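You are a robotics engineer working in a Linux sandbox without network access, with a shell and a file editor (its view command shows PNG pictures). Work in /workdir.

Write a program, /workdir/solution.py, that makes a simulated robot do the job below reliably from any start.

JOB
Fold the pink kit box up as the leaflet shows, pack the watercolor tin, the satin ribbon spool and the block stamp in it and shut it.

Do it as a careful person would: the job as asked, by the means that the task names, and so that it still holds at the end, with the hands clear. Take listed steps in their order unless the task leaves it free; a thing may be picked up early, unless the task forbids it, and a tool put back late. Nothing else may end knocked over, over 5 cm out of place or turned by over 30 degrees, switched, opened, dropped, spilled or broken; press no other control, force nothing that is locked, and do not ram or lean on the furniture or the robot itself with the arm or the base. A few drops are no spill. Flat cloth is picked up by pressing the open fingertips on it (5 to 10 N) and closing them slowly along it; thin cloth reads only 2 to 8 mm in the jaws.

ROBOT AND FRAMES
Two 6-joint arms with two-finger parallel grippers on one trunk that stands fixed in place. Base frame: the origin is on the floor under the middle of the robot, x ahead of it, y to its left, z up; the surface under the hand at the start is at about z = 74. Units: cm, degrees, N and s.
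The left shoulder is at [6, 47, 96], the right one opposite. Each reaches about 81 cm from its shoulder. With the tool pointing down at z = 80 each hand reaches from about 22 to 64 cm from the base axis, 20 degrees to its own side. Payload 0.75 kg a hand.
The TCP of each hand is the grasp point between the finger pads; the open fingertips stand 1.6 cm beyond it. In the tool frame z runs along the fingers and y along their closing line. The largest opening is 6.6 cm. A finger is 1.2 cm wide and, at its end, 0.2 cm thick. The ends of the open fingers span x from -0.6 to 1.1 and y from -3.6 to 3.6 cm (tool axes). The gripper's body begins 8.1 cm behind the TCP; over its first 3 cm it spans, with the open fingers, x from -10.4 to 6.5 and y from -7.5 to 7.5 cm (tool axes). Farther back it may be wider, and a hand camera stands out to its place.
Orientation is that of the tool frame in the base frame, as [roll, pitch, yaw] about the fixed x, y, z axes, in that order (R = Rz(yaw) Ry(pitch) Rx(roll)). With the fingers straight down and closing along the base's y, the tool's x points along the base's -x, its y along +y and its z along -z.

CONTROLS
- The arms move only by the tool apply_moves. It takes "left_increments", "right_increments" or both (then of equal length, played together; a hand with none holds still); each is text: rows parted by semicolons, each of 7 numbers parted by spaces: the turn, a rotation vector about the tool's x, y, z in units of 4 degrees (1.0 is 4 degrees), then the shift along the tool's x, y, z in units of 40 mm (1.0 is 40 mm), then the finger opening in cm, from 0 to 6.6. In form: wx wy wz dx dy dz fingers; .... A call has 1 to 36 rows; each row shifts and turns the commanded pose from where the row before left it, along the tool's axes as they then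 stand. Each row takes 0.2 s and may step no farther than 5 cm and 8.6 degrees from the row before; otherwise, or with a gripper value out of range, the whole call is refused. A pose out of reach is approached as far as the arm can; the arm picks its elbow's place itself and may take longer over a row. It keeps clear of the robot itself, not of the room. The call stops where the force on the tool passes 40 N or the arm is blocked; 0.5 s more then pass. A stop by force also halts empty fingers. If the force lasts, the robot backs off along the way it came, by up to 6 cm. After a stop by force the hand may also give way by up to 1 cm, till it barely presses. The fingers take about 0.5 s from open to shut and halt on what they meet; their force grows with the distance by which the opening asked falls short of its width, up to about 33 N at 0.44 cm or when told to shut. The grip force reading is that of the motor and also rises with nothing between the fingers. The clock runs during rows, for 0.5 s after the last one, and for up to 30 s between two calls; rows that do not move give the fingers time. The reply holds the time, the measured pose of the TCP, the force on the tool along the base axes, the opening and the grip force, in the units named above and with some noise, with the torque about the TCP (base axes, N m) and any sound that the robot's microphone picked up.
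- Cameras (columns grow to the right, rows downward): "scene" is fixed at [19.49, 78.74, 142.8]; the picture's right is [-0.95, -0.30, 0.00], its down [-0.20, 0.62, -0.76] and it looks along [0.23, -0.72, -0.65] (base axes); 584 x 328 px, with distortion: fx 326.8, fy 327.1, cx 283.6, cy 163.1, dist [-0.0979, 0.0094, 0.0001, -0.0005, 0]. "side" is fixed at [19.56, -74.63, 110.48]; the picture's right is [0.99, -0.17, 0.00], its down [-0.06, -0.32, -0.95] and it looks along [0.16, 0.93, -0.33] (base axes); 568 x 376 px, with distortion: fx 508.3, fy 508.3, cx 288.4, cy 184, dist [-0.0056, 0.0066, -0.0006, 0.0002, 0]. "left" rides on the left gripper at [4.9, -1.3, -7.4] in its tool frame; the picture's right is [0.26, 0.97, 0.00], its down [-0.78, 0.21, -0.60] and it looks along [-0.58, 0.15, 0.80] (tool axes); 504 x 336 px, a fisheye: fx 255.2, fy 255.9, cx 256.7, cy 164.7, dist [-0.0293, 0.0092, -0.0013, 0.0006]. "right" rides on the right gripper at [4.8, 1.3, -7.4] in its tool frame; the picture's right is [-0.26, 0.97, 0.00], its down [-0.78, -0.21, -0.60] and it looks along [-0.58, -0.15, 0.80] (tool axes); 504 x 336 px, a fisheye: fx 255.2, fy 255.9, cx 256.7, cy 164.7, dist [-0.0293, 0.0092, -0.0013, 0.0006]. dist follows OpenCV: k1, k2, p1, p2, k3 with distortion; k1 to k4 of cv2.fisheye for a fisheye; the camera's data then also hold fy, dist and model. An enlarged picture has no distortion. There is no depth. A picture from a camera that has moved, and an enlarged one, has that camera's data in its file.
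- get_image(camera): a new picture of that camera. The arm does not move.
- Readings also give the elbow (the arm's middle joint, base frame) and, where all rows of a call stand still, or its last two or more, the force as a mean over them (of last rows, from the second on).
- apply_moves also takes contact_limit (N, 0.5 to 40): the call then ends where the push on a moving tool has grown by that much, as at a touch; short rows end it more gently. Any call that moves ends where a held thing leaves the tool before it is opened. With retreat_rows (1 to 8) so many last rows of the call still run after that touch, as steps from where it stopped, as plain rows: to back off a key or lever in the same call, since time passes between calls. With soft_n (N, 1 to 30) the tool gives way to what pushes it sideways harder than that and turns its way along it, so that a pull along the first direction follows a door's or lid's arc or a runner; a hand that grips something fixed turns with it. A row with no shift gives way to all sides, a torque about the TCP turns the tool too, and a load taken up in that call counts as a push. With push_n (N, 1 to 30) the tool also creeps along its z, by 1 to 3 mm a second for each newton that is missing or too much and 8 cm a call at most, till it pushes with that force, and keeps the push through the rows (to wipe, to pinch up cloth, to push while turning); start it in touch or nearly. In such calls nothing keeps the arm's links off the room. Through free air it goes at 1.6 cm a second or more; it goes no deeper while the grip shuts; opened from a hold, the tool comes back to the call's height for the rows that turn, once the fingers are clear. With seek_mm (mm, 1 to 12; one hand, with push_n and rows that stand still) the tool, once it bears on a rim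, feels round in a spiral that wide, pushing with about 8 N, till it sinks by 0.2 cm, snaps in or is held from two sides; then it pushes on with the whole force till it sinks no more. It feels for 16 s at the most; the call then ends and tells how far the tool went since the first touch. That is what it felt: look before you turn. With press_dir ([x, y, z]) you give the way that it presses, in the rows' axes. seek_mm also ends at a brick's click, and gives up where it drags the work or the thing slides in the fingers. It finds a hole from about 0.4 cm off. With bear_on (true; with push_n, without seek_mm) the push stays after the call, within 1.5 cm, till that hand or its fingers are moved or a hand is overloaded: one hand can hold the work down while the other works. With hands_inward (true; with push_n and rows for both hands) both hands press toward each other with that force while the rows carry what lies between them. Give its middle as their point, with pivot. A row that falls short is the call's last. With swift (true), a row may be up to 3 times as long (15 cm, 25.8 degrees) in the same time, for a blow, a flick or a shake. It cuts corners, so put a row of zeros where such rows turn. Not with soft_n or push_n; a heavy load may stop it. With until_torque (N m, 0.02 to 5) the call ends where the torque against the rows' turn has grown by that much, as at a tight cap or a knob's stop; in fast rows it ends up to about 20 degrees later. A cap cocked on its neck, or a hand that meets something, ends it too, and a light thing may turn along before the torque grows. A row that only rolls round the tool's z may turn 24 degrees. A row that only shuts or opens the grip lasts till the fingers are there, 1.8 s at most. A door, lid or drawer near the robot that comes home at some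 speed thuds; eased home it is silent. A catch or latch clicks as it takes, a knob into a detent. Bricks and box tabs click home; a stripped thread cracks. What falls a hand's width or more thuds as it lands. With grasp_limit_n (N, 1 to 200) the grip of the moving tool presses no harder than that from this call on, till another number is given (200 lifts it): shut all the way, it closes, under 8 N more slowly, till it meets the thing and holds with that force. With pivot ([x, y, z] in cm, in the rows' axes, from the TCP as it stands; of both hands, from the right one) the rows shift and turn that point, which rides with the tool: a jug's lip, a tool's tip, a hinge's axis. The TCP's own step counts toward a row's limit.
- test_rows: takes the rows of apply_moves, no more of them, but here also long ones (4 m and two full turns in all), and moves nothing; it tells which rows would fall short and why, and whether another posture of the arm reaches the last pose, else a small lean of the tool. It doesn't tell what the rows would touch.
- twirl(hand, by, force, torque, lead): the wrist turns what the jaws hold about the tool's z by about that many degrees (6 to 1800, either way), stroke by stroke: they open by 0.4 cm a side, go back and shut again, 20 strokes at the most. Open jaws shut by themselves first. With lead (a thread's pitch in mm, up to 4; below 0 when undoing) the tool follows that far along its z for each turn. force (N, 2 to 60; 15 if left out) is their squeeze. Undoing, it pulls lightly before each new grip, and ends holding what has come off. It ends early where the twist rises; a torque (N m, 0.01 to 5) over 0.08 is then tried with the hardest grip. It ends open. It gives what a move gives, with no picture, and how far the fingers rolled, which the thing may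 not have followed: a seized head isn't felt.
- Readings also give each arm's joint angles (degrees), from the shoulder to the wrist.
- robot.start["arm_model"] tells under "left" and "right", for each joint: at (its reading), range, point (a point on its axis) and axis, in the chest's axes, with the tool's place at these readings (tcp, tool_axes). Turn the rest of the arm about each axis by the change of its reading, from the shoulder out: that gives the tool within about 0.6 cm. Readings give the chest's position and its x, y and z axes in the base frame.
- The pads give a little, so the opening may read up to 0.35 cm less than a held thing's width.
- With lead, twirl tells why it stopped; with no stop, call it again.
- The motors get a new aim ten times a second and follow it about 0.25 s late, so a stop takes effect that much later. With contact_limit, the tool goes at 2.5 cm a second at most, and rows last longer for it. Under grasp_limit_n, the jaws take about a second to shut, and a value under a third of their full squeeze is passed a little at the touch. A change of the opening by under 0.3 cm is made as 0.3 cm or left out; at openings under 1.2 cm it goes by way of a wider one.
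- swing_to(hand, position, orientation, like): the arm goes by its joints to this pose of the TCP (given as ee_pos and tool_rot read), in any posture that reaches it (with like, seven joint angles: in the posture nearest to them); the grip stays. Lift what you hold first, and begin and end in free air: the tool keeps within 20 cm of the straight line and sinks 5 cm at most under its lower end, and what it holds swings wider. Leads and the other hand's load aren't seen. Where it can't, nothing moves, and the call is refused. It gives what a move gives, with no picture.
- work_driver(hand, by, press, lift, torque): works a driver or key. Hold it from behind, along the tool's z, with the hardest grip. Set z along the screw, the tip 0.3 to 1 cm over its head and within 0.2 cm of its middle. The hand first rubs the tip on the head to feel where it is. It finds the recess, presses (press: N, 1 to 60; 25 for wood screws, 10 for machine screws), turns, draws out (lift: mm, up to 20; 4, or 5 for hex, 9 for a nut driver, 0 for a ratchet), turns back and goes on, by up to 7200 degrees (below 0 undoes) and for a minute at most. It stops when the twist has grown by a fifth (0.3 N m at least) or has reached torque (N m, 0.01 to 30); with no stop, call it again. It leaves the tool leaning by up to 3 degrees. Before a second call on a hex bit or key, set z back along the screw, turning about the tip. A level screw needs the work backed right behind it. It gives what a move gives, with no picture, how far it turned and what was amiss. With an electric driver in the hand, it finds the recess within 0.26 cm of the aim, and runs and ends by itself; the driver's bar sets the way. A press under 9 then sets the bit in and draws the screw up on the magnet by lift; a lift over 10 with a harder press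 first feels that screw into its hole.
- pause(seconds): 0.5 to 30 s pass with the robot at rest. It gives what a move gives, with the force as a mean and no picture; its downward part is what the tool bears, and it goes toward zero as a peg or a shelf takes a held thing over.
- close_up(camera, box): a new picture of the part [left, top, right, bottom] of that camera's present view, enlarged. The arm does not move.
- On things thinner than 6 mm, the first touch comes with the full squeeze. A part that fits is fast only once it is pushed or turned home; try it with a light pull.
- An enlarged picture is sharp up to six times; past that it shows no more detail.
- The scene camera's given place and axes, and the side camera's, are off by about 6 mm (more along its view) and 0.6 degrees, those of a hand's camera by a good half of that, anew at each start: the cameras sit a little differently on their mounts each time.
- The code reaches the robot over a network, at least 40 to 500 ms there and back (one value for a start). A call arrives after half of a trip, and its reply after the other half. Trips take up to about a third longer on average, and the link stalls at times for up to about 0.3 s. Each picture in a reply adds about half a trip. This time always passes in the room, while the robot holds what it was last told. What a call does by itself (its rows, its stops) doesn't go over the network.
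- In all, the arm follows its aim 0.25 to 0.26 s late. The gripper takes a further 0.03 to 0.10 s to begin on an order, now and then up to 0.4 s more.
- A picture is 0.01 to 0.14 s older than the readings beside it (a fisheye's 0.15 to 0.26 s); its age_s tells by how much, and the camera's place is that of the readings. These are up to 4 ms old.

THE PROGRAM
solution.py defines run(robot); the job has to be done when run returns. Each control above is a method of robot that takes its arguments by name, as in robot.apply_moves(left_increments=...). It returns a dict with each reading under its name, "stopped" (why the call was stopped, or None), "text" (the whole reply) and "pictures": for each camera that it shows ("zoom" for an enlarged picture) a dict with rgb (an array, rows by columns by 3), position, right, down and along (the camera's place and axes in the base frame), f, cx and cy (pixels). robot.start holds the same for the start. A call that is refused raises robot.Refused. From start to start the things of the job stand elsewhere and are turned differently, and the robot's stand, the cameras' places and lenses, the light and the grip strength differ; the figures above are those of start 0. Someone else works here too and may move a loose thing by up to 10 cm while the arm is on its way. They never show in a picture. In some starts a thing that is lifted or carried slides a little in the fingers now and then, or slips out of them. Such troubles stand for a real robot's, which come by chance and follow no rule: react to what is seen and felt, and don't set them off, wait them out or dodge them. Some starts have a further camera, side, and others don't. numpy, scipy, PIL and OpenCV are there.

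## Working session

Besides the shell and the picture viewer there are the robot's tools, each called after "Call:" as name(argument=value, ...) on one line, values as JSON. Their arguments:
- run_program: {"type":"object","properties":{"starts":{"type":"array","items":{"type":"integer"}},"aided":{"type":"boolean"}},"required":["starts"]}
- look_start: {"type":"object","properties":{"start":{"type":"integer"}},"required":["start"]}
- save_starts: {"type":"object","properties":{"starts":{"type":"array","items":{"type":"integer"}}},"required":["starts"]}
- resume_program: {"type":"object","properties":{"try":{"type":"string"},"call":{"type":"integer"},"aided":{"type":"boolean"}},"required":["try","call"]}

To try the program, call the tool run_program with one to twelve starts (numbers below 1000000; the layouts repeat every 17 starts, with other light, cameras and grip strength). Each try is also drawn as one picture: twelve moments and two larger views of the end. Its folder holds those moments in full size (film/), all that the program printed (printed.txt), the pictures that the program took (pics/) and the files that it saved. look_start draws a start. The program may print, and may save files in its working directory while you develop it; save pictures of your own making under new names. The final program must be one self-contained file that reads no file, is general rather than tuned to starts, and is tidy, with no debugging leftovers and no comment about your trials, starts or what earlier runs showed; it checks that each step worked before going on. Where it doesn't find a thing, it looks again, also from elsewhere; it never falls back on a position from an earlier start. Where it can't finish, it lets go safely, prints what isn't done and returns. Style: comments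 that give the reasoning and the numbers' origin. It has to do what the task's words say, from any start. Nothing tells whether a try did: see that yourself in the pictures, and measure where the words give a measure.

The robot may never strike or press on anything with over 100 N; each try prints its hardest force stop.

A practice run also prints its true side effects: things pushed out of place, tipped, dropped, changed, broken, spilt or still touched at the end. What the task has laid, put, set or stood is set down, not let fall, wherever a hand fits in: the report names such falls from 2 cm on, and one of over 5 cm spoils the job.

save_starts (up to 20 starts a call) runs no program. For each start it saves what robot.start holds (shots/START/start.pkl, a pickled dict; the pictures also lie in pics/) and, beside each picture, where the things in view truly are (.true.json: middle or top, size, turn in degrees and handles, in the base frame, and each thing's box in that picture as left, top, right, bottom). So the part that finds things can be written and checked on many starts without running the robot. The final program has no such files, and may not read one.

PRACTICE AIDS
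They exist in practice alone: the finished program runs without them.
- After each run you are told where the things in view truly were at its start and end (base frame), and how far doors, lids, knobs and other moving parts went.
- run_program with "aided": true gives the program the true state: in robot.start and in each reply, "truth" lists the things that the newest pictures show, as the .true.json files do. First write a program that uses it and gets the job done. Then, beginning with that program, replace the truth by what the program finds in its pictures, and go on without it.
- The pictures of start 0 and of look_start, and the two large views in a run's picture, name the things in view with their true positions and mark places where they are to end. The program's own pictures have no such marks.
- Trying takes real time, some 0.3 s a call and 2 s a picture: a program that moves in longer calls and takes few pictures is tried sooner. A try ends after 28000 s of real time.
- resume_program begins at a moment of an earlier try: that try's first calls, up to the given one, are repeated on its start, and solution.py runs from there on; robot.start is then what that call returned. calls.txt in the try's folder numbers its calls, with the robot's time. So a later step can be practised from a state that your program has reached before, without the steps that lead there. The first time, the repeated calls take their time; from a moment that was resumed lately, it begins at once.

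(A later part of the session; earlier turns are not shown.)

```bash
cd /workdir && ls -la . src dev runs | head -100 && wc -l src/*.py dev/*.py
```

```text
.:
total 80
drwxr-xr-x  8 agent agent  4096 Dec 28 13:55 .
drwxr-xr-x 22 root  root   4096 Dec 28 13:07 ..
-rwxr-xr-x  1 agent agent   253 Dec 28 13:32 build.sh
drwxr-xr-x  2 agent agent  4096 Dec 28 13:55 dev
-rwxr-xr-x  1 agent agent   215 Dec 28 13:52 m.sh
drwxr-xr-x  2 agent agent  4096 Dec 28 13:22 pics
drwxr-xr-x 14 agent agent  4096 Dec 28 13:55 runs
drwxr-xr-x 19 agent agent  4096 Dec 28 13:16 shots
-rw-r--r--  1 agent agent 34732 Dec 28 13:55 solution.py
drwxr-xr-x  2 agent agent  4096 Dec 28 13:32 src
drwxr-xr-x  3 agent agent  4096 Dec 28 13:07 start0

dev:
total 272
drwxr-xr-x 2 agent agent   4096 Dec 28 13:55 .
drwxr-xr-x 8 agent agent   4096 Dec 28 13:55 ..
-rw-r--r-- 1 agent agent   1247 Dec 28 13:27 an_cal.py
-rw-r--r-- 1 agent agent   1997 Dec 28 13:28 an_cal2.py
-rw-r--r-- 1 agent agent   1614 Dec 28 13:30 an_cal3.py
-rw-r--r-- 1 agent agent    616 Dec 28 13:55 an_k.py
-rw-r--r-- 1 agent agent 198080 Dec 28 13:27 cal.pkl
-rw-r--r-- 1 agent agent    782 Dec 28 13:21 common.py
-rw-r--r-- 1 agent agent   1627 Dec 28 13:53 dry.py
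-rw-r--r-- 1 agent agent    820 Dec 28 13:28 fing0.py
-rw-r--r-- 1 agent agent   3473 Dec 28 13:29 fing1.py
-rw-r--r-- 1 agent agent   3175 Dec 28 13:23 fit0.py
-rw-r--r-- 1 agent agent    895 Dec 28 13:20 geo0.py
-rw-r--r-- 1 agent agent   3214 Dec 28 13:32 hook.py
-rw-r--r-- 1 agent agent    758 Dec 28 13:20 mont.py
-rw-r--r-- 1 agent agent    485 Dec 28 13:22 rect0.py
-rw-r--r-- 1 agent agent   1766 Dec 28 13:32 x1.py
-rw-r--r-- 1 agent agent   1451 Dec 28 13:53 x2.py
-rw-r--r-- 1 agent agent   1000 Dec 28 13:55 x3.py
-rw-r--r-- 1 agent agent   2769 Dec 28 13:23 x_cal.py

runs:
total 56
drwxr-xr-x 14 agent agent 4096 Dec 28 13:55 .
drwxr-xr-x  8 agent agent 4096 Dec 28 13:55 ..
drwxr-xr-x  4 agent agent 4096 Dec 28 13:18 002_start0
drwxr-xr-x  4 agent agent 4096 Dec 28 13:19 003_start0
drwxr-xr-x  4 agent agent 4096 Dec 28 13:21 004_start8
drwxr-xr-x  4 agent agent 4096 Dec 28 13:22 005_start8
drwxr-xr-x  4 agent agent 4096 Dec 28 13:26 006_start8
drwxr-xr-x  4 agent agent 4096 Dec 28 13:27 006_start9
drwxr-xr-x  4 agent agent 4096 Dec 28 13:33 007_start5
drwxr-xr-x  5 agent agent 4096 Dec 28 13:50 008_start5
drwxr-xr-x  4 agent agent 4096 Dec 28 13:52 009_start5
drwxr-xr-x  5 agent agent 4096 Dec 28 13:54 010_start5
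drwxr-xr-x  4 agent agent 4096 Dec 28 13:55 011_start5
drwxr-xr-x  4 agent agent 4096 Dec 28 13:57 012_start5

src:
total 48
drwxr-xr-x 2 agent agent 4096 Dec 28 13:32 .
drwxr-xr-x 8 agent agent 4096 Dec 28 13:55 ..
-rw-r--r-- 1 agent agent 7369 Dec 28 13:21 a_base.py
-rw-r--r-- 1 agent agent 5058 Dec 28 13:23 b_model.py
-rw-r--r-- 1 agent agent 6054 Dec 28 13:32 c_arm.py
-rw-r--r-- 1 agent agent 7886 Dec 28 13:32 d_track.py
-rw-r--r-- 1 agent agent 4151 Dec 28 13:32 e_bot.py
  205 src/a_base.py
  109 src/b_model.py
  124 src/c_arm.py
  171 src/d_track.py
  106 src/e_bot.py
   22 dev/an_cal.py
   34 dev/an_cal2.py
   27 dev/an_cal3.py
    9 dev/an_k.py
   21 dev/common.py
   28 dev/dry.py
   14 dev/fing0.py
   61 dev/fing1.py
   52 dev/fit0.py
   16 dev/geo0.py
   53 dev/hook.py
   15 dev/mont.py
   14 dev/rect0.py
   31 dev/x1.py
   28 dev/x2.py
   18 dev/x3.py
   51 dev/x_cal.py
 1209 total
```

```bash
cd /workdir && cat src/a_base.py src/b_model.py src/c_arm.py
```

```text
import numpy as np
import cv2
from scipy.spatial.transform import Rotation
from scipy.optimize import least_squares
from scipy.ndimage import map_coordinates


# ---------------------------------------------------------------- geometry (cm, degrees)

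def vec(*x):
    return np.array(x, float)


def unit(v):
    v = np.asarray(v, float)
    return v / max(np.linalg.norm(v), 1e-12)


def rot(axis, deg):
    return cv2.Rodrigues(unit(axis) * np.radians(deg))[0]


def rotvec(R):
    return np.degrees(Rotation.from_matrix(R).as_rotvec())


def from_rotvec(w):
    return cv2.Rodrigues(np.radians(np.asarray(w, float)))[0]


def frame(R=None, p=(0, 0, 0)):
    T = np.eye(4)
    if R is not None:
        T[:3, :3] = R
    T[:3, 3] = p
    return T


def inv(T):
    return frame(T[:3, :3].T, -T[:3, :3].T @ T[:3, 3])


def apply(T, pts):
    return np.asarray(pts, float) @ T[:3, :3].T + T[:3, 3]


def turn_about(point, axis, deg):
    R = rot(axis, deg)
    return frame(R, np.asarray(point, float) - R @ point)


def twist(x):
    """Frame from a shift (x[:3]) and a rotation vector (x[3:6])."""
    return frame(from_rotvec(x[3:6]), x[:3])


def untwist(T):
    return np.r_[T[:3, 3], rotvec(T[:3, :3])]


def blend(A, B, s):
    w = rotvec(A[:3, :3].T @ B[:3, :3])
    return frame(A[:3, :3] @ from_rotvec(w * s), A[:3, 3] + s * (B[:3, 3] - A[:3, 3]))


def gap_between(A, B):
    """Distance and angle between two poses."""
    return np.linalg.norm(A[:3, 3] - B[:3, 3]), np.linalg.norm(rotvec(A[:3, :3].T @ B[:3, :3]))


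def shifted(T, d):
    return frame(T[:3, :3], T[:3, 3] + d)


def flat_pose(x, y, z, yaw):
    return frame(rot(Z, yaw), (x, y, z))


def yaw_of(T):
    return np.degrees(np.arctan2(T[1, 0], T[0, 0]))


def wrap(deg, period=360.0):
    return (deg + period / 2) % period - period / 2


X, Y, Z = np.eye(3)


# ---------------------------------------------------------------- cameras

class Picture:
    """A picture with its lens; pose takes camera axes (right, down, along) to the base frame."""

    def __init__(self, data):
        self.rgb = np.asarray(data["rgb"])
        self.h, self.w = self.rgb.shape[:2]
        u, _, vt = np.linalg.svd(np.array([data["right"], data["down"], data["along"]], float).T)
        self.pose = frame(u @ vt, data["position"])
        self.f = vec(data["f"], data.get("fy", data["f"]))
        self.c = vec(data["cx"], data["cy"])
        self.fisheye = data.get("model") == "fisheye"
        self.dist = np.array(data["dist"], float) if data.get("dist") is not None else None

    def project(self, pts, pose=None):
        """Pixels of points; those behind the lens or past its valid field land far outside."""
        P = apply(inv(self.pose if pose is None else pose), pts)
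        rho = np.maximum(np.hypot(P[..., 0], P[..., 1]), 1e-9)
        theta = np.arctan2(rho, P[..., 2])
        if self.fisheye:
            k, t2 = self.dist, theta ** 2
            xy = P[..., :2] * (theta * (1 + t2 * (k[0] + t2 * (k[1] + t2 * (k[2] + t2 * k[3])))) / rho)[..., None]
        else:
            xy = P[..., :2] / np.maximum(P[..., 2:], 1e-3)
            if self.dist is not None:
                xy = self._distort(np.clip(xy, -1.6, 1.6))
        return np.where((theta < 1.4)[..., None], xy * self.f + self.c, -1e4)

    def _distort(self, xy):
        k1, k2, p1, p2, k3 = self.dist
        x, y = xy[..., 0], xy[..., 1]
        r2 = x * x + y * y
        g = 1 + r2 * (k1 + r2 * (k2 + r2 * k3))
        return np.stack([x * g + 2 * p1 * x * y + p2 * (r2 + 2 * x * x),
                         y * g + p1 * (r2 + 2 * y * y) + 2 * p2 * x * y], -1)

    def rays(self, px, pose=None):
        xy = (np.asarray(px, float) - self.c) / self.f
        if self.fisheye:
            rho = np.maximum(np.hypot(xy[..., 0], xy[..., 1]), 1e-9)
            k, theta = self.dist, rho.copy()
            for _ in range(8):
                t2 = theta ** 2
                theta = rho / (1 + t2 * (k[0] + t2 * (k[1] + t2 * (k[2] + t2 * k[3]))))
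            d = np.concatenate([xy * (np.sin(theta) / rho)[..., None], np.cos(theta)[..., None]], -1)
        else:
            und = xy.copy()
            if self.dist is not None:
                for _ in range(12):
                    und += xy - self._distort(und)
            d = np.concatenate([und, np.ones_like(und[..., :1])], -1)
            d /= np.linalg.norm(d, axis=-1, keepdims=True)
        return d @ (self.pose if pose is None else pose)[:3, :3].T

    def on_plane(self, px, z):
        d, o = self.rays(px), self.pose[:3, 3]
        return o + d * ((z - o[2]) / np.minimum(d[..., 2], -1e-3))[..., None]

    def inside(self, px, margin=2):
        return ((px[..., 0] >= margin) & (px[..., 0] <= self.w - 1 - margin) &
                (px[..., 1] >= margin) & (px[..., 1] <= self.h - 1 - margin))

    def plan(self, T, lo, hi, step):
        """The picture laid on the xy plane of frame T (rows: y, columns: x), and where it is valid."""
        gx, gy = np.meshgrid(np.arange(lo[0], hi[0], step), np.arange(lo[1], hi[1], step))
        px = self.project(apply(T, np.stack([gx, gy, 0 * gx], -1))).astype(np.float32)
        return cv2.remap(self.rgb, px[..., 0], px[..., 1], cv2.INTER_LINEAR), self.inside(px, 1)


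# ---------------------------------------------------------------- arm kinematics

class Chain:
    """The six working joints of an arm (the model's third joint is fixed), in the base frame."""
    USED = [0, 1, 3, 4, 5, 6]

    def __init__(self, start, side):
        m = start["arm_model"][side]
        chest = frame(np.array(start["chest axes"], float).T, start["chest position"])
        self.q0 = np.array(m["at"], float)[self.USED]
        self.lo, self.hi = np.array(m["range"], float)[self.USED].T
        self.points = apply(chest, np.array(m["point"], float)[self.USED])
        self.axes = np.array([unit(chest[:3, :3] @ m["axis"][i]) for i in self.USED])
        u, _, vt = np.linalg.svd(np.array(m["tool_axes"], float).T)
        self.tool0 = chest @ frame(u @ vt, m["tcp"])

    def links(self, q):
        """Tool pose, and each joint's point and axis."""
        T, points, axes = np.eye(4), [], []
        for p, a, d in zip(self.points, self.axes, np.asarray(q) - self.q0):
            points.append(apply(T, p))
            axes.append(T[:3, :3] @ a)
            T = T @ turn_about(p, a, d)
        return T @ self.tool0, np.array(points), np.array(axes)

    def fk(self, q):
        return self.links(q)[0]

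    def jacobian(self, q):
        """Tool pose and its change (cm, degrees; base axes) for a degree of each joint."""
        T, points, axes = self.links(q)
        return T, np.vstack([np.radians(np.cross(axes, T[:3, 3] - points)).T, axes.T])

    def ik(self, goal, q, steps=30):
        """Joints nearest to q that reach goal, and the remaining miss (cm; a degree counts 0.2)."""
        q = np.array(q, float)
        weight = vec(1, 1, 1, 0.2, 0.2, 0.2)
        for _ in range(steps):
            T, J = self.jacobian(q)
            e = weight * np.r_[goal[:3, 3] - T[:3, 3], rotvec(goal[:3, :3] @ T[:3, :3].T)]
            if np.linalg.norm(e) < 2e-3:
                break
            J = J * weight[:, None]
            dq = np.linalg.solve(J.T @ J + 1e-5 * np.eye(6), J.T @ e)
            q = np.clip(q + dq / max(1.0, np.abs(dq).max() / 20), self.lo, self.hi)
        return q, np.linalg.norm(e)


# ---------------------------------------------------------------- the kit box
# Box frame: origin in the middle of the floor panel, in the board's middle plane; x (u) across
# the blank, y (v) toward the lid, z up. Sizes are those of the die-cut, measured on the flat blank.

HALF = 0.14                    # half the board's thickness
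SIDE_U, WALL_V, EAR_V, HEIGHT = 8.65, 7.65, 7.33, 6.3
LID_U, LID_LEN, ROLL = 8.22, 14.3, 0.67


class Panel:
    """Outline in the flat blank, starting with the two ends of the hinge; cut lists the free edges."""

    def __init__(self, parent, hinge, axis, outline, creases=()):
        self.parent, self.hinge, self.axis = parent, vec(*hinge, 0), np.asarray(axis, float)
        self.outline = np.array(outline, float)
        self.cut = [i for i in range(1, len(outline)) if i not in creases]


def make_panels():
    def mirrored(half):
        return [(-half[0][0], half[0][1])] + half + [(-u, v) for u, v in half[:0:-1]]

    top = WALL_V + HEIGHT
    p = {"floor": Panel(None, (0, 0), Z, mirrored([(SIDE_U, -WALL_V), (SIDE_U, WALL_V)]), (1, 2, 3))}
    for s, n in ((-1, "L"), (1, "R")):
        p["side" + n] = Panel("floor", (s * SIDE_U, 0), -s * Y, [
            (s * SIDE_U, -EAR_V), (s * SIDE_U, EAR_V), (s * 14.88, EAR_V), (s * 14.88, -EAR_V)], (1, 3))
        for e, m in ((-1, "front"), (1, "back")):
            p[m + "ear" + n] = Panel("side" + n, (s * 11.8, e * EAR_V), e * X, [(s * u, e * v) for u, v in [
                (8.92, EAR_V), (14.72, EAR_V), (14.72, 11.3), (13.72, 13.22), (8.92, 13.22)]])
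    p["front"] = Panel("floor", (0, -WALL_V), -X, mirrored([(8.72, -WALL_V), (8.72, -top)]), (2,))
    p["rim"] = Panel("front", (0, -top), -X, mirrored([(8.35, -top), (8.35, -top - ROLL)]), (2,))
    p["inner"] = Panel("rim", (0, -top - ROLL), -X, mirrored([
        (8.35, -top - ROLL), (8.1, -20.6), (6.5, -20.6), (6.3, -20.87), (3.2, -20.87), (3.0, -20.6)]))
    p["back"] = Panel("floor", (0, WALL_V), X, mirrored([(8.62, WALL_V), (8.62, top)]), (2,))
    p["lid"] = Panel("back", (0, top), X, mirrored([(LID_U, top), (LID_U, top + LID_LEN)]), (1, 2, 3))
    for s, n in ((-1, "L"), (1, "R")):
        p["wing" + n] = Panel("lid", (s * LID_U, 21), -s * Y, [(s * u, v) for u, v in [
            (LID_U, 14.63), (LID_U, 27.55), (13.65, 25.5), (13.65, 20.7), (12.6, 18.8), (11.4, 17.0),
            (10.25, 15.6), (9.1, 14.8)]])
    p["flap"] = Panel("lid", (0, top + LID_LEN), X, mirrored([(7.7, top + LID_LEN), (6.57, 33.7)]))
    return p


PANELS = make_panels()
HINGES = [n for n in PANELS if n != "floor"]


def panel_frames(angles):
    """For each panel the frame that takes flat-blank points to the box frame."""
    frames = {"floor": np.eye(4)}
    for n in HINGES:
        p = PANELS[n]
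        frames[n] = frames[p.parent] @ turn_about(p.hinge, p.axis, angles[n])
    return frames


def in_polygon(poly, pts):
    x, y = pts[:, 0, None], pts[:, 1, None]
    a, b = poly, np.roll(poly, -1, 0)
    crossing = (a[:, 1] > y) != (b[:, 1] > y)
    at = a[:, 0] + (y - a[:, 1]) * (b[:, 0] - a[:, 0]) / np.where(b[:, 1] == a[:, 1], 1e-9, b[:, 1] - a[:, 1])
    return (crossing & (x < at)).sum(1) % 2 == 1


def first_panel(frames, origin, dirs):
    """Distance along each ray (box frame) to the first panel, and that panel's index (-1: none)."""
    best, which = np.full(len(dirs), np.inf), np.full(len(dirs), -1)
    for i, (n, p) in enumerate(PANELS.items()):
        back = inv(frames[n])
        o, d = apply(back, origin), dirs @ back[:3, :3].T
        t = (np.sign(o[2]) * HALF - o[2]) / np.where(np.abs(d[:, 2]) < 1e-6, 1e-6, d[:, 2])
        hit = (t > 0) & (t < best) & in_polygon(p.outline, o[:2] + d[:, :2] * t[:, None])
        best[hit], which[hit] = t[hit], i
    return best, which


def edge_samples(spacing=0.5):
    """Points along all edges: panel index, flat position, outward normal, and whether it is a cut."""
    out = []
    for i, p in enumerate(PANELS.values()):
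        poly = p.outline
        turn = np.sign(np.sum(poly[:, 0] * np.roll(poly[:, 1], -1) - poly[:, 1] * np.roll(poly[:, 0], -1)))
        for k in range(len(poly)):
            a, b = poly[k], poly[(k + 1) % len(poly)]
            count = int(np.linalg.norm(b - a) / spacing)
            t = unit(b - a)
            out += [(i, *(a + (b - a) * (j + 0.5) / count), turn * t[1], -turn * t[0], k in p.cut)
                    for j in range(count)]
    a = np.array(out, float)
    zero = np.zeros((len(a), 1))
    return a[:, 0].astype(int), np.hstack([a[:, 1:3], zero]), np.hstack([a[:, 3:5], zero]), a[:, 5] > 0


EDGE_PANEL, EDGE_POINT, EDGE_NORMAL, EDGE_CUT = edge_samples()


def place(frames, panel, pts):
    """Flat-blank points of the given panels in the box frame."""
    T = np.array([frames[n] for n in PANELS])[panel]
    return np.einsum("nij,nj->ni", T[:, :3, :3], pts) + T[:, :3, 3]


def pinkness(rgb):
    """Magenta against green: about 0 for wood, grey and black, and linear in a blur's mix."""
    c = rgb.astype(np.float32)
    return (c[..., 0] + c[..., 2]) / 2 - c[..., 1]


# ---------------------------------------------------------------- one arm: where it is, how to aim it

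DOWN = np.diag([-1.0, 1.0, -1.0])      # fingers down, closing along the base's y
TIP = vec(0.33, 0, 1.6)                # middle of the fingers' end edge, in the tool frame
OPEN = 6.6


class Trouble(Exception):
    """The job cannot go on."""


def gravity_torque(tool, points, axes):
    """N m on each joint, from rough link masses (kg); the filters scale it to the real arm."""
    masses = [(1, 0.8, 0.3 * points[1] + 0.7 * points[2]), (2, 0.32, (points[2] + points[3]) / 2),
              (3, 0.41, (points[3] + points[4]) / 2), (4, 0.12, (points[4] + points[5]) / 2),
              (5, 0.6, apply(tool, (-1.5, 0, -11)))]
    lever = np.zeros((6, 3))
    for link, m, p in masses:
        lever[:link + 1] += m * (p - points[:link + 1])
    return -0.0981 * (axes[:, 0] * lever[:, 1] - axes[:, 1] * lever[:, 0])


def carried(r):
    """Takes a shift and turn about a point to the shift and turn of the point r away from it."""
    K = np.eye(6)
    K[:3, 3:] = np.radians(np.cross(np.eye(3), r)).T
    return K


def nudged(T, e):
    """T shifted by e[:3] and turned by e[3:] about its own origin, in base axes."""
    return frame(from_rotvec(e[3:6]) @ T[:3, :3], T[:3, 3] + e[:3])


class Arm:
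    """Two linear models stand between a wish and a command, both learnt while working.

    The true hand differs from its reading by offsets of the tool, the foot and the joints and by
    flex under weight (`offsets`, kept by the Tracker). The reading trails the command by each
    joint's friction, by sag and by what is unknown of the first command (`lag`, kept here).
    """
    OFFSET_SD = np.r_[0.4, 0.4, 0.4, 0.7, 0.7, 3.0, 0.4, 0.4, 0.4, 0.4, 0.4, 0.4,
                      0.8, 0.8, 0.8, 2.0, 2.0, 0.1, 0.2, 0.8, 0.8, 0.5]

    def __init__(self, start, side):
        self.side, self.chain = side, Chain(start, side)
        self.offsets = np.zeros(len(self.OFFSET_SD))
        self.mount = np.eye(4)          # error of the camera's seat, in the tool frame
        self.q = self.chain.q0
        self.update(start)
        self.gap = OPEN
        self.friction = np.zeros(6)     # the side of its dead band that each joint is on, -1 to 1
        # Dead bands (degrees), first command's error, sag (degrees per N m), local bias.
        self.lag = np.r_[0.07, 0.9, 0.5, 0.28, 0.27, 0.24, 0, 0, 0.8, 0, 0, 0, 0.16, 0.08, 0.8, 0.8, 0, np.zeros(6)]
        self.lag_cov = np.diag(np.r_[0.04, 0.15, 0.15, 0.08, 0.08, 0.06, 0.2, 0.2, 0.4, 0.8, 0.8, 0.3,
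                                     0.05, 0.1, 0.6, 0.6, 1.0, [0.1] * 6] ** 2)
        self.cmd, self.q_cmd, self.q_wish = self.read.copy(), self.q.copy(), self.q.copy()
        self.anchor = self.read[:3, 3].copy()
        self.wish = self.true()
        self.touching = False

    def update(self, reply):
        s = self.side
        self.read = frame(Rotation.from_euler("xyz", reply[s + "_tool_rot"], degrees=True).as_matrix(),
                          reply[s + "_ee_pos"])
        self.q = self.chain.ik(self.read, np.array(reply[s + "_joint angles"])[Chain.USED], 3)[0]
        self.opening = reply[s + "_finger_gap"]
        self.force = np.array(reply[s + "_force"], float)

    def offset_basis(self, q):
        T, J = self.chain.jacobian(q)
        g = gravity_torque(*self.chain.links(q))
        return np.hstack([np.kron(np.eye(2), T[:3, :3]), carried(T[:3, 3] - self.chain.points[1]),
                          J[:, :5], (J * g)[:, 1:]])

    def true(self):
        """Where the tool truly is."""
        return nudged(self.read, self.offset_basis(self.q) @ self.offsets)

    def solve(self, pose, q):
        """Joint readings at which the tool truly has this pose, and the miss."""
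        for _ in range(2):
            e = self.offset_basis(q) @ self.offsets
            q, miss = self.chain.ik(frame(from_rotvec(-e[3:]) @ pose[:3, :3], pose[:3, 3] - e[:3]), q)
        return q, miss

    def lag_basis(self, q, friction):
        T, J = self.chain.jacobian(q)
        g = gravity_torque(*self.chain.links(q))
        soft_inverse = np.linalg.solve(J.T @ J + 2e-3 * np.eye(6), J.T)
        return np.hstack([-np.diag(friction), soft_inverse @ carried(T[:3, 3] - self.anchor),
                          np.diag(g)[:, 1:], np.eye(6)])

    def row(self, pose, gap):
        """The row that brings the tool truly to pose; commands lead by the lag that is expected."""
        q, miss = self.solve(pose, self.q_wish)
        if miss > 0.3:
            raise Trouble("the %s hand cannot reach %s" % (self.side, np.round(pose[:3, 3], 1)))
        step = q - self.q_wish
        self.friction = np.clip(self.friction + step / 0.12, -1, 1)
        self.lag_cov[17:, 17:] += np.eye(6) * 0.0012 * np.abs(step).max()
        self.q_cmd = q - self.lag_basis(q, self.friction) @ self.lag
        new = self.chain.fk(self.q_cmd)
        x = untwist(inv(self.cmd) @ new)
        x /= max(1.0, np.linalg.norm(x[:3]) / 4.9, np.linalg.norm(x[3:]) / 8.5)
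        self.cmd, self.q_wish, self.wish, self.gap = self.cmd @ twist(x), q, pose, gap
        return " ".join("%.5f" % v for v in (*x[3:] / 4, *x[:3] / 4, gap))

    def learn_lag(self):
        """After a move through free air, the lag that was left tells the model's terms."""
        H = self.lag_basis(self.q, self.friction)
        noise = np.diag(0.07 ** 2 + ((1 - np.abs(self.friction)) * self.lag[:6]) ** 2)
        K = self.lag_cov @ H.T @ np.linalg.inv(H @ self.lag_cov @ H.T + noise)
        self.lag = self.lag + K @ (self.q - self.q_cmd - H @ self.lag)
        self.lag_cov = self.lag_cov - K @ H @ self.lag_cov

    def forget_command(self):
        """After a stop the robot goes on from about where the tool is."""
        self.cmd, self.q_cmd, self.q_wish = self.read.copy(), self.q.copy(), self.q.copy()
        self.anchor, self.wish = self.read[:3, 3].copy(), self.true()
        self.lag_cov[6:12, :] = self.lag_cov[:, 6:12] = 0
        self.lag_cov[6:12, 6:12] = np.diag([1, 1, 1, 4, 4, 4.0])
```

```bash
cd /workdir && cat src/d_track.py src/e_bot.py dev/hook.py build.sh
```

```text
# ---------------------------------------------------------------- finding the box in pictures

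TABLE_Z = 74.0


def sample(image, px):
    return map_coordinates(image, [px[..., 1], px[..., 0]], order=1, mode="nearest")


def peak(values, offsets):
    """For each row the offset and height of its highest inner value, refined by a parabola."""
    k, i = values[:, 1:-1].argmax(1) + 1, np.arange(len(values))
    a, b, c = values[i, k - 1], values[i, k], values[i, k + 1]
    fine = np.clip(0.5 * (a - c) / np.minimum(a - 2 * b + c, -1e-6), -1, 1)
    return offsets[k] + fine * (offsets[1] - offsets[0]), b


def image_normals(project, pts, along, outward):
    px = project(pts)
    t, o = project(pts + 0.03 * along) - px, project(pts + 0.03 * outward) - px
    n = np.stack([t[:, 1], -t[:, 0]], 1)
    n /= np.maximum(np.linalg.norm(n, axis=1, keepdims=True), 1e-9)
    return px, n * np.where((n * o).sum(1) < 0, -1, 1)[:, None]


def seat_camera(arm, pic):
    """The camera's error on its mount, from the outline of the open fingers; None if unclear."""
    pts, along, out = [], [], []
    for s in (-1, 1):
        # The fingers' outline as this camera sees it: outer edge, end edge, inner edge (tool frame).
        for a, b, o, n in (((0.87, 3.71, 1.3), (1.33, 4.62, -0.9), Z, 10), ((0.62, 3.307, 1.6), (0.04, 3.307, 1.6), Z, 6),
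                           ((-0.29, 3.35, 1.2), (-1.58, 3.7, -2.4), -Y, 12)):
            a, b = vec(*a) * (1, s, 1), vec(*b) * (1, s, 1)
            pts += list(np.linspace(a, b, n))
            along += [unit(b - a)] * n
            out += [o * (1, s, 1)] * n
    pts, along, out = map(np.array, (pts, along, out))
    grey = cv2.GaussianBlur(pic.rgb.astype(np.float32).mean(2), (0, 0), 0.7)
    seat = inv(arm.read) @ pic.pose
    x = np.zeros(6)
    for reach in (30, 25, 15, 8, 4, 3):
        px, n = image_normals(lambda p: pic.project(p, nudged(seat, x)), pts, along, out)
        s = np.arange(-reach - 1, reach + 1.01, 0.5)
        prof = sample(grey, px[:, None] + n[:, None] * s[:, None])
        d, step = peak(prof[:, 4:] - prof[:, :-4], s[2:-2])
        ok, c = step > 15, max(reach / 2, 1.5)

        def residuals(x):
            e = (((pic.project(pts, nudged(seat, x)) - px) * n).sum(1) - d)[ok] / 0.5
            return np.r_[np.sign(e) * c * np.sqrt(np.log1p((e / c) ** 2)), x / vec(.35, .35, .35, .3, .3, .3)]
        x = least_squares(residuals, x).x
    good = np.sum(np.abs(residuals(x)[:-6]) < 1)
    return nudged(seat, x) @ inv(seat) if good > 0.75 * len(pts) else None


def ancestors(name):
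    return [] if name == "floor" else ancestors(PANELS[name].parent) + [name]


MOVED_BY = np.array([[h in ancestors(n) for h in HINGES] for n in PANELS], float)


def box_frame(b):
    return frame(from_rotvec((b[3], b[4], 0)) @ rot(Z, b[5]), b[:3])


class Tracker:
    """One Kalman filter over the arms' offsets, the fixed cameras' errors, the box and its folds."""

    def __init__(self, arms):
        self.arms = arms
        parts = [("left", Arm.OFFSET_SD), ("right", Arm.OFFSET_SD), ("scene", [0.7] * 3 + [0.5] * 3),
                 ("side", [0.7] * 3 + [0.5] * 3), ("box", [2, 2, 0.03, 0.02, 0.02, 4]), ("folds", [0.1] * len(HINGES))]
        self.at, n = {}, 0
        for name, sd in parts:
            self.at[name] = slice(n, n + len(sd))
            n += len(sd)
        self.x = np.zeros(n)
        self.cov = np.diag(np.concatenate([sd for _, sd in parts]) ** 2)

    @property
    def box(self):
        return box_frame(self.x[self.at["box"]])

    @property
    def angles(self):
        return dict(zip(HINGES, self.x[self.at["folds"]]))

    def reset(self, i, value, sd):
        self.cov[i, :] = self.cov[:, i] = 0
        self.x[i], self.cov[i, i] = value, sd ** 2

    def expect_fold(self, name, angle, sd):
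        self.reset(self.at["folds"].start + HINGES.index(name), angle, sd)

    def loosen_box(self, cm, deg):
        i = self.at["box"].start + np.array([0, 1, 5])
        self.cov[i, i] += vec(cm, cm, deg) ** 2

    def camera(self, name, pic):
        """A picture's true pose, how it changes with the state, and what no model explains (sd)."""
        H = np.zeros((6, len(self.x)))
        if name in self.arms:
            arm = self.arms[name]
            tool = arm.true()
            pose = tool @ arm.mount @ inv(arm.read) @ pic.pose
            H[:, self.at[name]] = carried(pose[:3, 3] - tool[:3, 3]) @ arm.offset_basis(arm.q)
            return pose, H, [0.05] * 3 + [0.12] * 3
        H[:, self.at[name]] = np.eye(6)
        return nudged(pic.pose, self.x[self.at[name]]), H, [0.01] * 6

    def observe(self, name, pic, rounds=7):
        """Fits the model's edges to a picture; returns the share of those in view that were met."""
        pose0, H, sd = self.camera(name, pic)
        rest = np.eye(len(self.x))[self.at["box"].start:]
        H = np.vstack([H, rest])
        S = H @ self.cov @ H.T + np.diag(np.r_[sd, np.zeros(len(rest))] ** 2)
        z0 = np.r_[np.zeros(6), rest @ self.x]
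        z, Si, C = z0.copy(), np.linalg.inv(S), S
        pink = cv2.GaussianBlur(pinkness(pic.rgb), (0, 0), 0.7)
        for k in range(rounds):
            J, d, w, share = match_edges(pic, pink, nudged(pose0, z[:6]), z[6:12], z[12:], S * 0.3 ** k + C * 0.1)
            step = np.zeros(len(z))
            for _ in range(4):
                scale = 1 + np.einsum("ij,jk,ik->i", J, S * 0.3 ** k * 0.15, J) * w
                rw = w / (1 + (d - J @ step) ** 2 * w / (2 * scale)) * 0.25
                C = np.linalg.inv(Si + (J.T * rw) @ J)
                step = C @ ((J.T * rw) @ d - Si @ (z - z0))
            z += step
        if share > 0.5:
            K = self.cov @ H.T @ Si
            self.x += K @ (z - z0)
            self.cov -= K @ (S - C) @ K.T
            for side, arm in self.arms.items():
                arm.offsets = self.x[self.at[side]].copy()
        return share, len(d)


def match_edges(pic, pink, pose, box, folds, cov):
    B, frames = box_frame(box), panel_frames(dict(zip(HINGES, folds)))
    eye = apply(inv(B), pose[:3, 3])
    face = np.array([np.sign(apply(inv(frames[n]), eye)[2]) for n in PANELS])
    panel = EDGE_PANEL[EDGE_CUT]
    flat, out = EDGE_POINT[EDGE_CUT] + np.outer(face[panel] * HALF, Z), EDGE_NORMAL[EDGE_CUT]
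    px, n = image_normals(lambda p: pic.project(apply(B, place(frames, panel, p)), pose), flat, np.cross(out, Z), out)
    W = apply(B, place(frames, panel, flat))
    g = np.stack([((pic.project(W + 0.02 * a, pose) - px) * n).sum(1) / 0.02 for a in np.eye(3)], 1)

    def turned(point):
        return np.radians(np.cross(W - point, g))
    folds_J = [turned(apply(B @ frames[h], PANELS[h].hinge)) @ ((B @ frames[h])[:3, :3] @ PANELS[h].axis) for h in HINGES]
    J = np.hstack([-g, -turned(pose[:3, 3]), g, turned(B[:3, 3]), np.array(folds_J).T * MOVED_BY[panel]])
    reach = np.clip(2.5 * np.sqrt(np.einsum("ij,jk,ik->i", J, cov, J)) + 2.5, 0, 45)

    def under(d):
        return first_panel(frames, eye, pic.rays(px + n * np.reshape(d, (-1, 1)), inv(B) @ pose))[1]
    ok = pic.inside(px, 3) & (under(-2) == panel) & (under(2) < 0) & (under(np.minimum(reach, 8)) < 0)
    s = np.arange(-47, 47.01, 0.5)
    q = px[ok, None] + n[ok, None] * s[:, None]
    prof, dark = sample(pink, q), sample(pic.rgb.max(2).astype(np.float32), q)
    level = np.percentile(pink[pink > 8], 60) if (pink > 8).any() else 30
    drop = (prof[:, :-4] - prof[:, 4:]) * (np.abs(s[2:-2]) <= reach[ok, None])
    d, step = peak(drop * (1 - 0.5 * (s[2:-2] / reach[ok, None]) ** 2), s[2:-2])
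    found = step > 0.2 * level
    hidden = dark[:, len(s) // 2 - 6] < 0.45 * np.median(pic.rgb.max(2)[pink > 0.7 * level])
    found &= ~hidden
    w = 1 / (0.4 ** 2 + (0.03 * np.linalg.norm(g[ok], axis=1)) ** 2)
    share = np.sum(found & (d ** 2 * w < 6)) / max(np.sum(~hidden), 10)
    return J[ok][found], d[found], w[found], share


# ---------------------------------------------------------------- moving and looking

class Path:
    """Rows for one hand: true poses and openings, 0.2 s apart."""

    def __init__(self, arm):
        self.arm, self.rows = arm, []
        self.pose, self.gap = arm.wish, arm.gap

    def to(self, pose, speed=14.0, spin=35.0, about=TIP):
        """The point `about` of the tool goes straight, at speed cm/s and spin degrees/s at most."""
        A, B = self.pose @ frame(p=about), pose @ frame(p=about)
        dist, angle = gap_between(A, B)
        n = int(max(dist / speed, angle / spin) / 0.2) + 1
        self.rows += [(blend(A, B, (i + 1) / n) @ frame(p=-about), self.gap) for i in range(n)]
        self.pose = pose
        return self

    def through(self, poses, speed=4.0, spin=30.0):
        for pose in poses:
            self.to(pose, speed, spin)
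        return self

    def by(self, shift, speed=10.0):
        return self.to(shifted(self.pose, shift), speed)

    def grip(self, gap, rows=0):
        self.gap = gap
        return self.wait(rows)

    def wait(self, rows):
        self.rows += [(self.pose, self.gap)] * rows
        return self


def hand(point, z, y, finger=0.0):
    """Tool pose with the fingers along z, closing as nearly along y as can be, and their end at point.

    finger is the place along the closing line of the fingertip that is meant (0: their middle).
    """
    z = unit(z)
    y = unit(y - z * np.dot(y, z))
    R = np.column_stack([np.cross(y, z), y, z])
    return frame(R, point - R @ (TIP + finger * Y))


class Bot:
    def __init__(self, robot):
        self.robot = robot
        self.arms = {side: Arm(robot.start, side) for side in ("left", "right")}
        self.left, self.right = self.arms["left"], self.arms["right"]
        self.track = Tracker(self.arms)
        self.first = {name: Picture(data) for name, data in robot.start["pictures"].items()}

    def call(self, name, **arguments):
        reply = getattr(self.robot, name)(**arguments)
        if "left_ee_pos" in reply:
            for arm in self.arms.values():
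                arm.update(reply)
        return reply

    def play(self, *paths, free=True, **options):
        """Runs the paths together. free: the hands end in free air, so that their lag can be learnt."""
        count = max(len(p.rows) for p in paths)
        for p in paths:
            p.wait(count - len(p.rows))
            if not p.arm.touching:
                p.arm.q_wish = p.arm.q
        calls = -(-count // 36)
        for part in np.array_split(np.arange(count), calls):
            rows = {p.arm.side + "_increments": ";".join(p.arm.row(*p.rows[i]) for i in part) for p in paths}
            reply = self.call("apply_moves", **rows, **options)
            if reply["stopped"]:
                for p in paths:
                    p.arm.forget_command()
                raise Trouble("a move was stopped: " + str(reply["stopped"]))
        for p in paths:
            p.arm.touching = not free
            if free:
                p.arm.learn_lag()
        return reply

    def settle(self, arm, pose=None, within=0.08, tries=4):
        """Small moves through free air until the fingertips are where they are wished."""
        pose = arm.wish if pose is None else pose
        for _ in range(tries):
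            if np.linalg.norm(apply(arm.true(), TIP) - apply(pose, TIP)) < within:
                break
            self.play(Path(arm).to(pose).wait(1))

    def picture(self, name, box=None):
        if box is None:
            return Picture(self.call("get_image", camera=name)["pictures"][name])
        return Picture(self.call("close_up", camera=name, box=[float(v) for v in box])["pictures"]["zoom"])

    def zoom(self, name, points):
        """An enlarged picture of a fixed camera that holds these points."""
        full = self.first[name]
        px = full.project(points)
        lo = np.clip(px.min(0) - 4, 0, (full.w - 20, full.h - 20))
        return self.picture(name, [*lo, *np.clip(px.max(0) + 4, lo + 19, (full.w, full.h))])

    def look(self, name):
        return self.track.observe(name, self.picture(name))


# ======== development harness ========
import pickle as _pk, os as _os, glob as _gl, time as _tm
np.set_printoptions(linewidth=200, suppress=True, precision=2)
TRUTH = {}
SHORT = {'left side': 'sideL', 'right side': 'sideR', 'left front ear': 'frontearL', 'right front ear': 'frontearR',
         'left back ear': 'backearL', 'right back ear': 'backearR', 'front wall': 'front', 'wall top': 'rim',
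         'inner wall': 'inner', 'back wall': 'back', 'lid': 'lid', 'left lid wing': 'wingL', 'right lid wing': 'wingR', 'lid flap': 'flap'}
def _truth(reply):
    if reply.get('truth'):
        TRUTH.clear()
        for t in reply['truth']:
            n = t['name']; TRUTH[SHORT.get(n[13:], n) if n.startswith('pink kit box ') else n] = t
def tr(*names):
    b = TRUTH.get('pink kit box')
    return ('box %s %s tilt %s ' % (b['centre'], b['yaw'], b['tilt']) if b else '') + ' '.join('%s=%s' % (n, TRUTH[n]['now']) for n in HINGES if n in TRUTH and (n in names or abs(TRUTH[n]['now']) > 0.6))
_call = Bot.call
def _dev_call(self, name, **kw):
    r = _call(self, name, **kw); _truth(r); self.ncall = getattr(self, 'ncall', 0) + 1
    self.time = r.get('time_s', getattr(self, 'time', 0))
    for line in r.get('text', '').split('\n'):
        if any(w in line for w in ('sound', 'click', 'thud', 'heard')): print('   [%d] %s' % (self.ncall, line))
    return r
Bot.call = _dev_call
def _dump(b):
    d = {k: v for k, v in b.__dict__.items() if k not in ('robot', 'arms', 'left', 'right', 'track', 'first')}
    arms = {s: {k: (v.__dict__ if k == 'chain' else v) for k, v in a.__dict__.items()} for s, a in b.arms.items()}
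    return dict(bot=d, arms=arms, track={k: v for k, v in b.track.__dict__.items() if k != 'arms'}, first={k: v.__dict__ for k, v in b.first.items()}, truth=dict(TRUTH))
def _make(cls, d):
    o = cls.__new__(cls); o.__dict__.update(d); return o
def _load(cls, s, robot=None):
    b = _make(cls, s['bot']); b.robot = robot
    b.arms = {k: _make(Arm, dict(v, chain=_make(Chain, v['chain']))) for k, v in s['arms'].items()}
    b.left, b.right = b.arms['left'], b.arms['right']
    b.track = _make(Tracker, dict(s['track'], arms=b.arms)); b.first = {k: _make(Picture, v) for k, v in s['first'].items()}
    TRUTH.update(s['truth'])
    return b
def mark(b, name):
    _pk.dump(_dump(b), open('st_%s.pkl' % name, 'wb')); print('MARK %s call %d t=%.1f' % (name, getattr(b, 'ncall', 0), getattr(b, 'time', 0)), tr())
def restore(cls, robot, run, name):
    b = _load(cls, _pk.load(open('/workdir/runs/%s/st_%s.pkl' % (run, name), 'rb')), robot); return b
def tip_in_box(b, arm, finger=0.0):
    return apply(inv(b.track.box) @ arm.true(), TIP + finger * Y)
def snap(b, name, label, pts=None):
    pts = [[u, v, z] for u in (-15, 15) for v in (-15, 15) for z in (0, 9)] if pts is None else pts
    pic = b.picture(name) if name in b.arms else b.zoom(name, apply(b.track.box, pts))
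    keep(b, name, pic, label); return pic
def keep(b, name, pic, label):
    _os.makedirs('s', exist_ok=True); f = 's/%03d_%s_%s' % (getattr(b, 'ncall', 0), label, name)
    cv2.imwrite(f + '.png', pic.rgb[..., ::-1])
    d = _dump(b); d['first'] = {}
    _pk.dump((name, pic.__dict__, d), open(f + '.pkl', 'wb'))
#!/bin/bash
# usage: build.sh [dev files...]   (no arguments: the final program)
cd /workdir; if [ $# -gt 0 ]; then cat src/*.py dev/hook.py "$@" > solution.py; else cat src/*.py > solution.py; fi
python3 -m py_compile solution.py && rm -rf __pycache__
```

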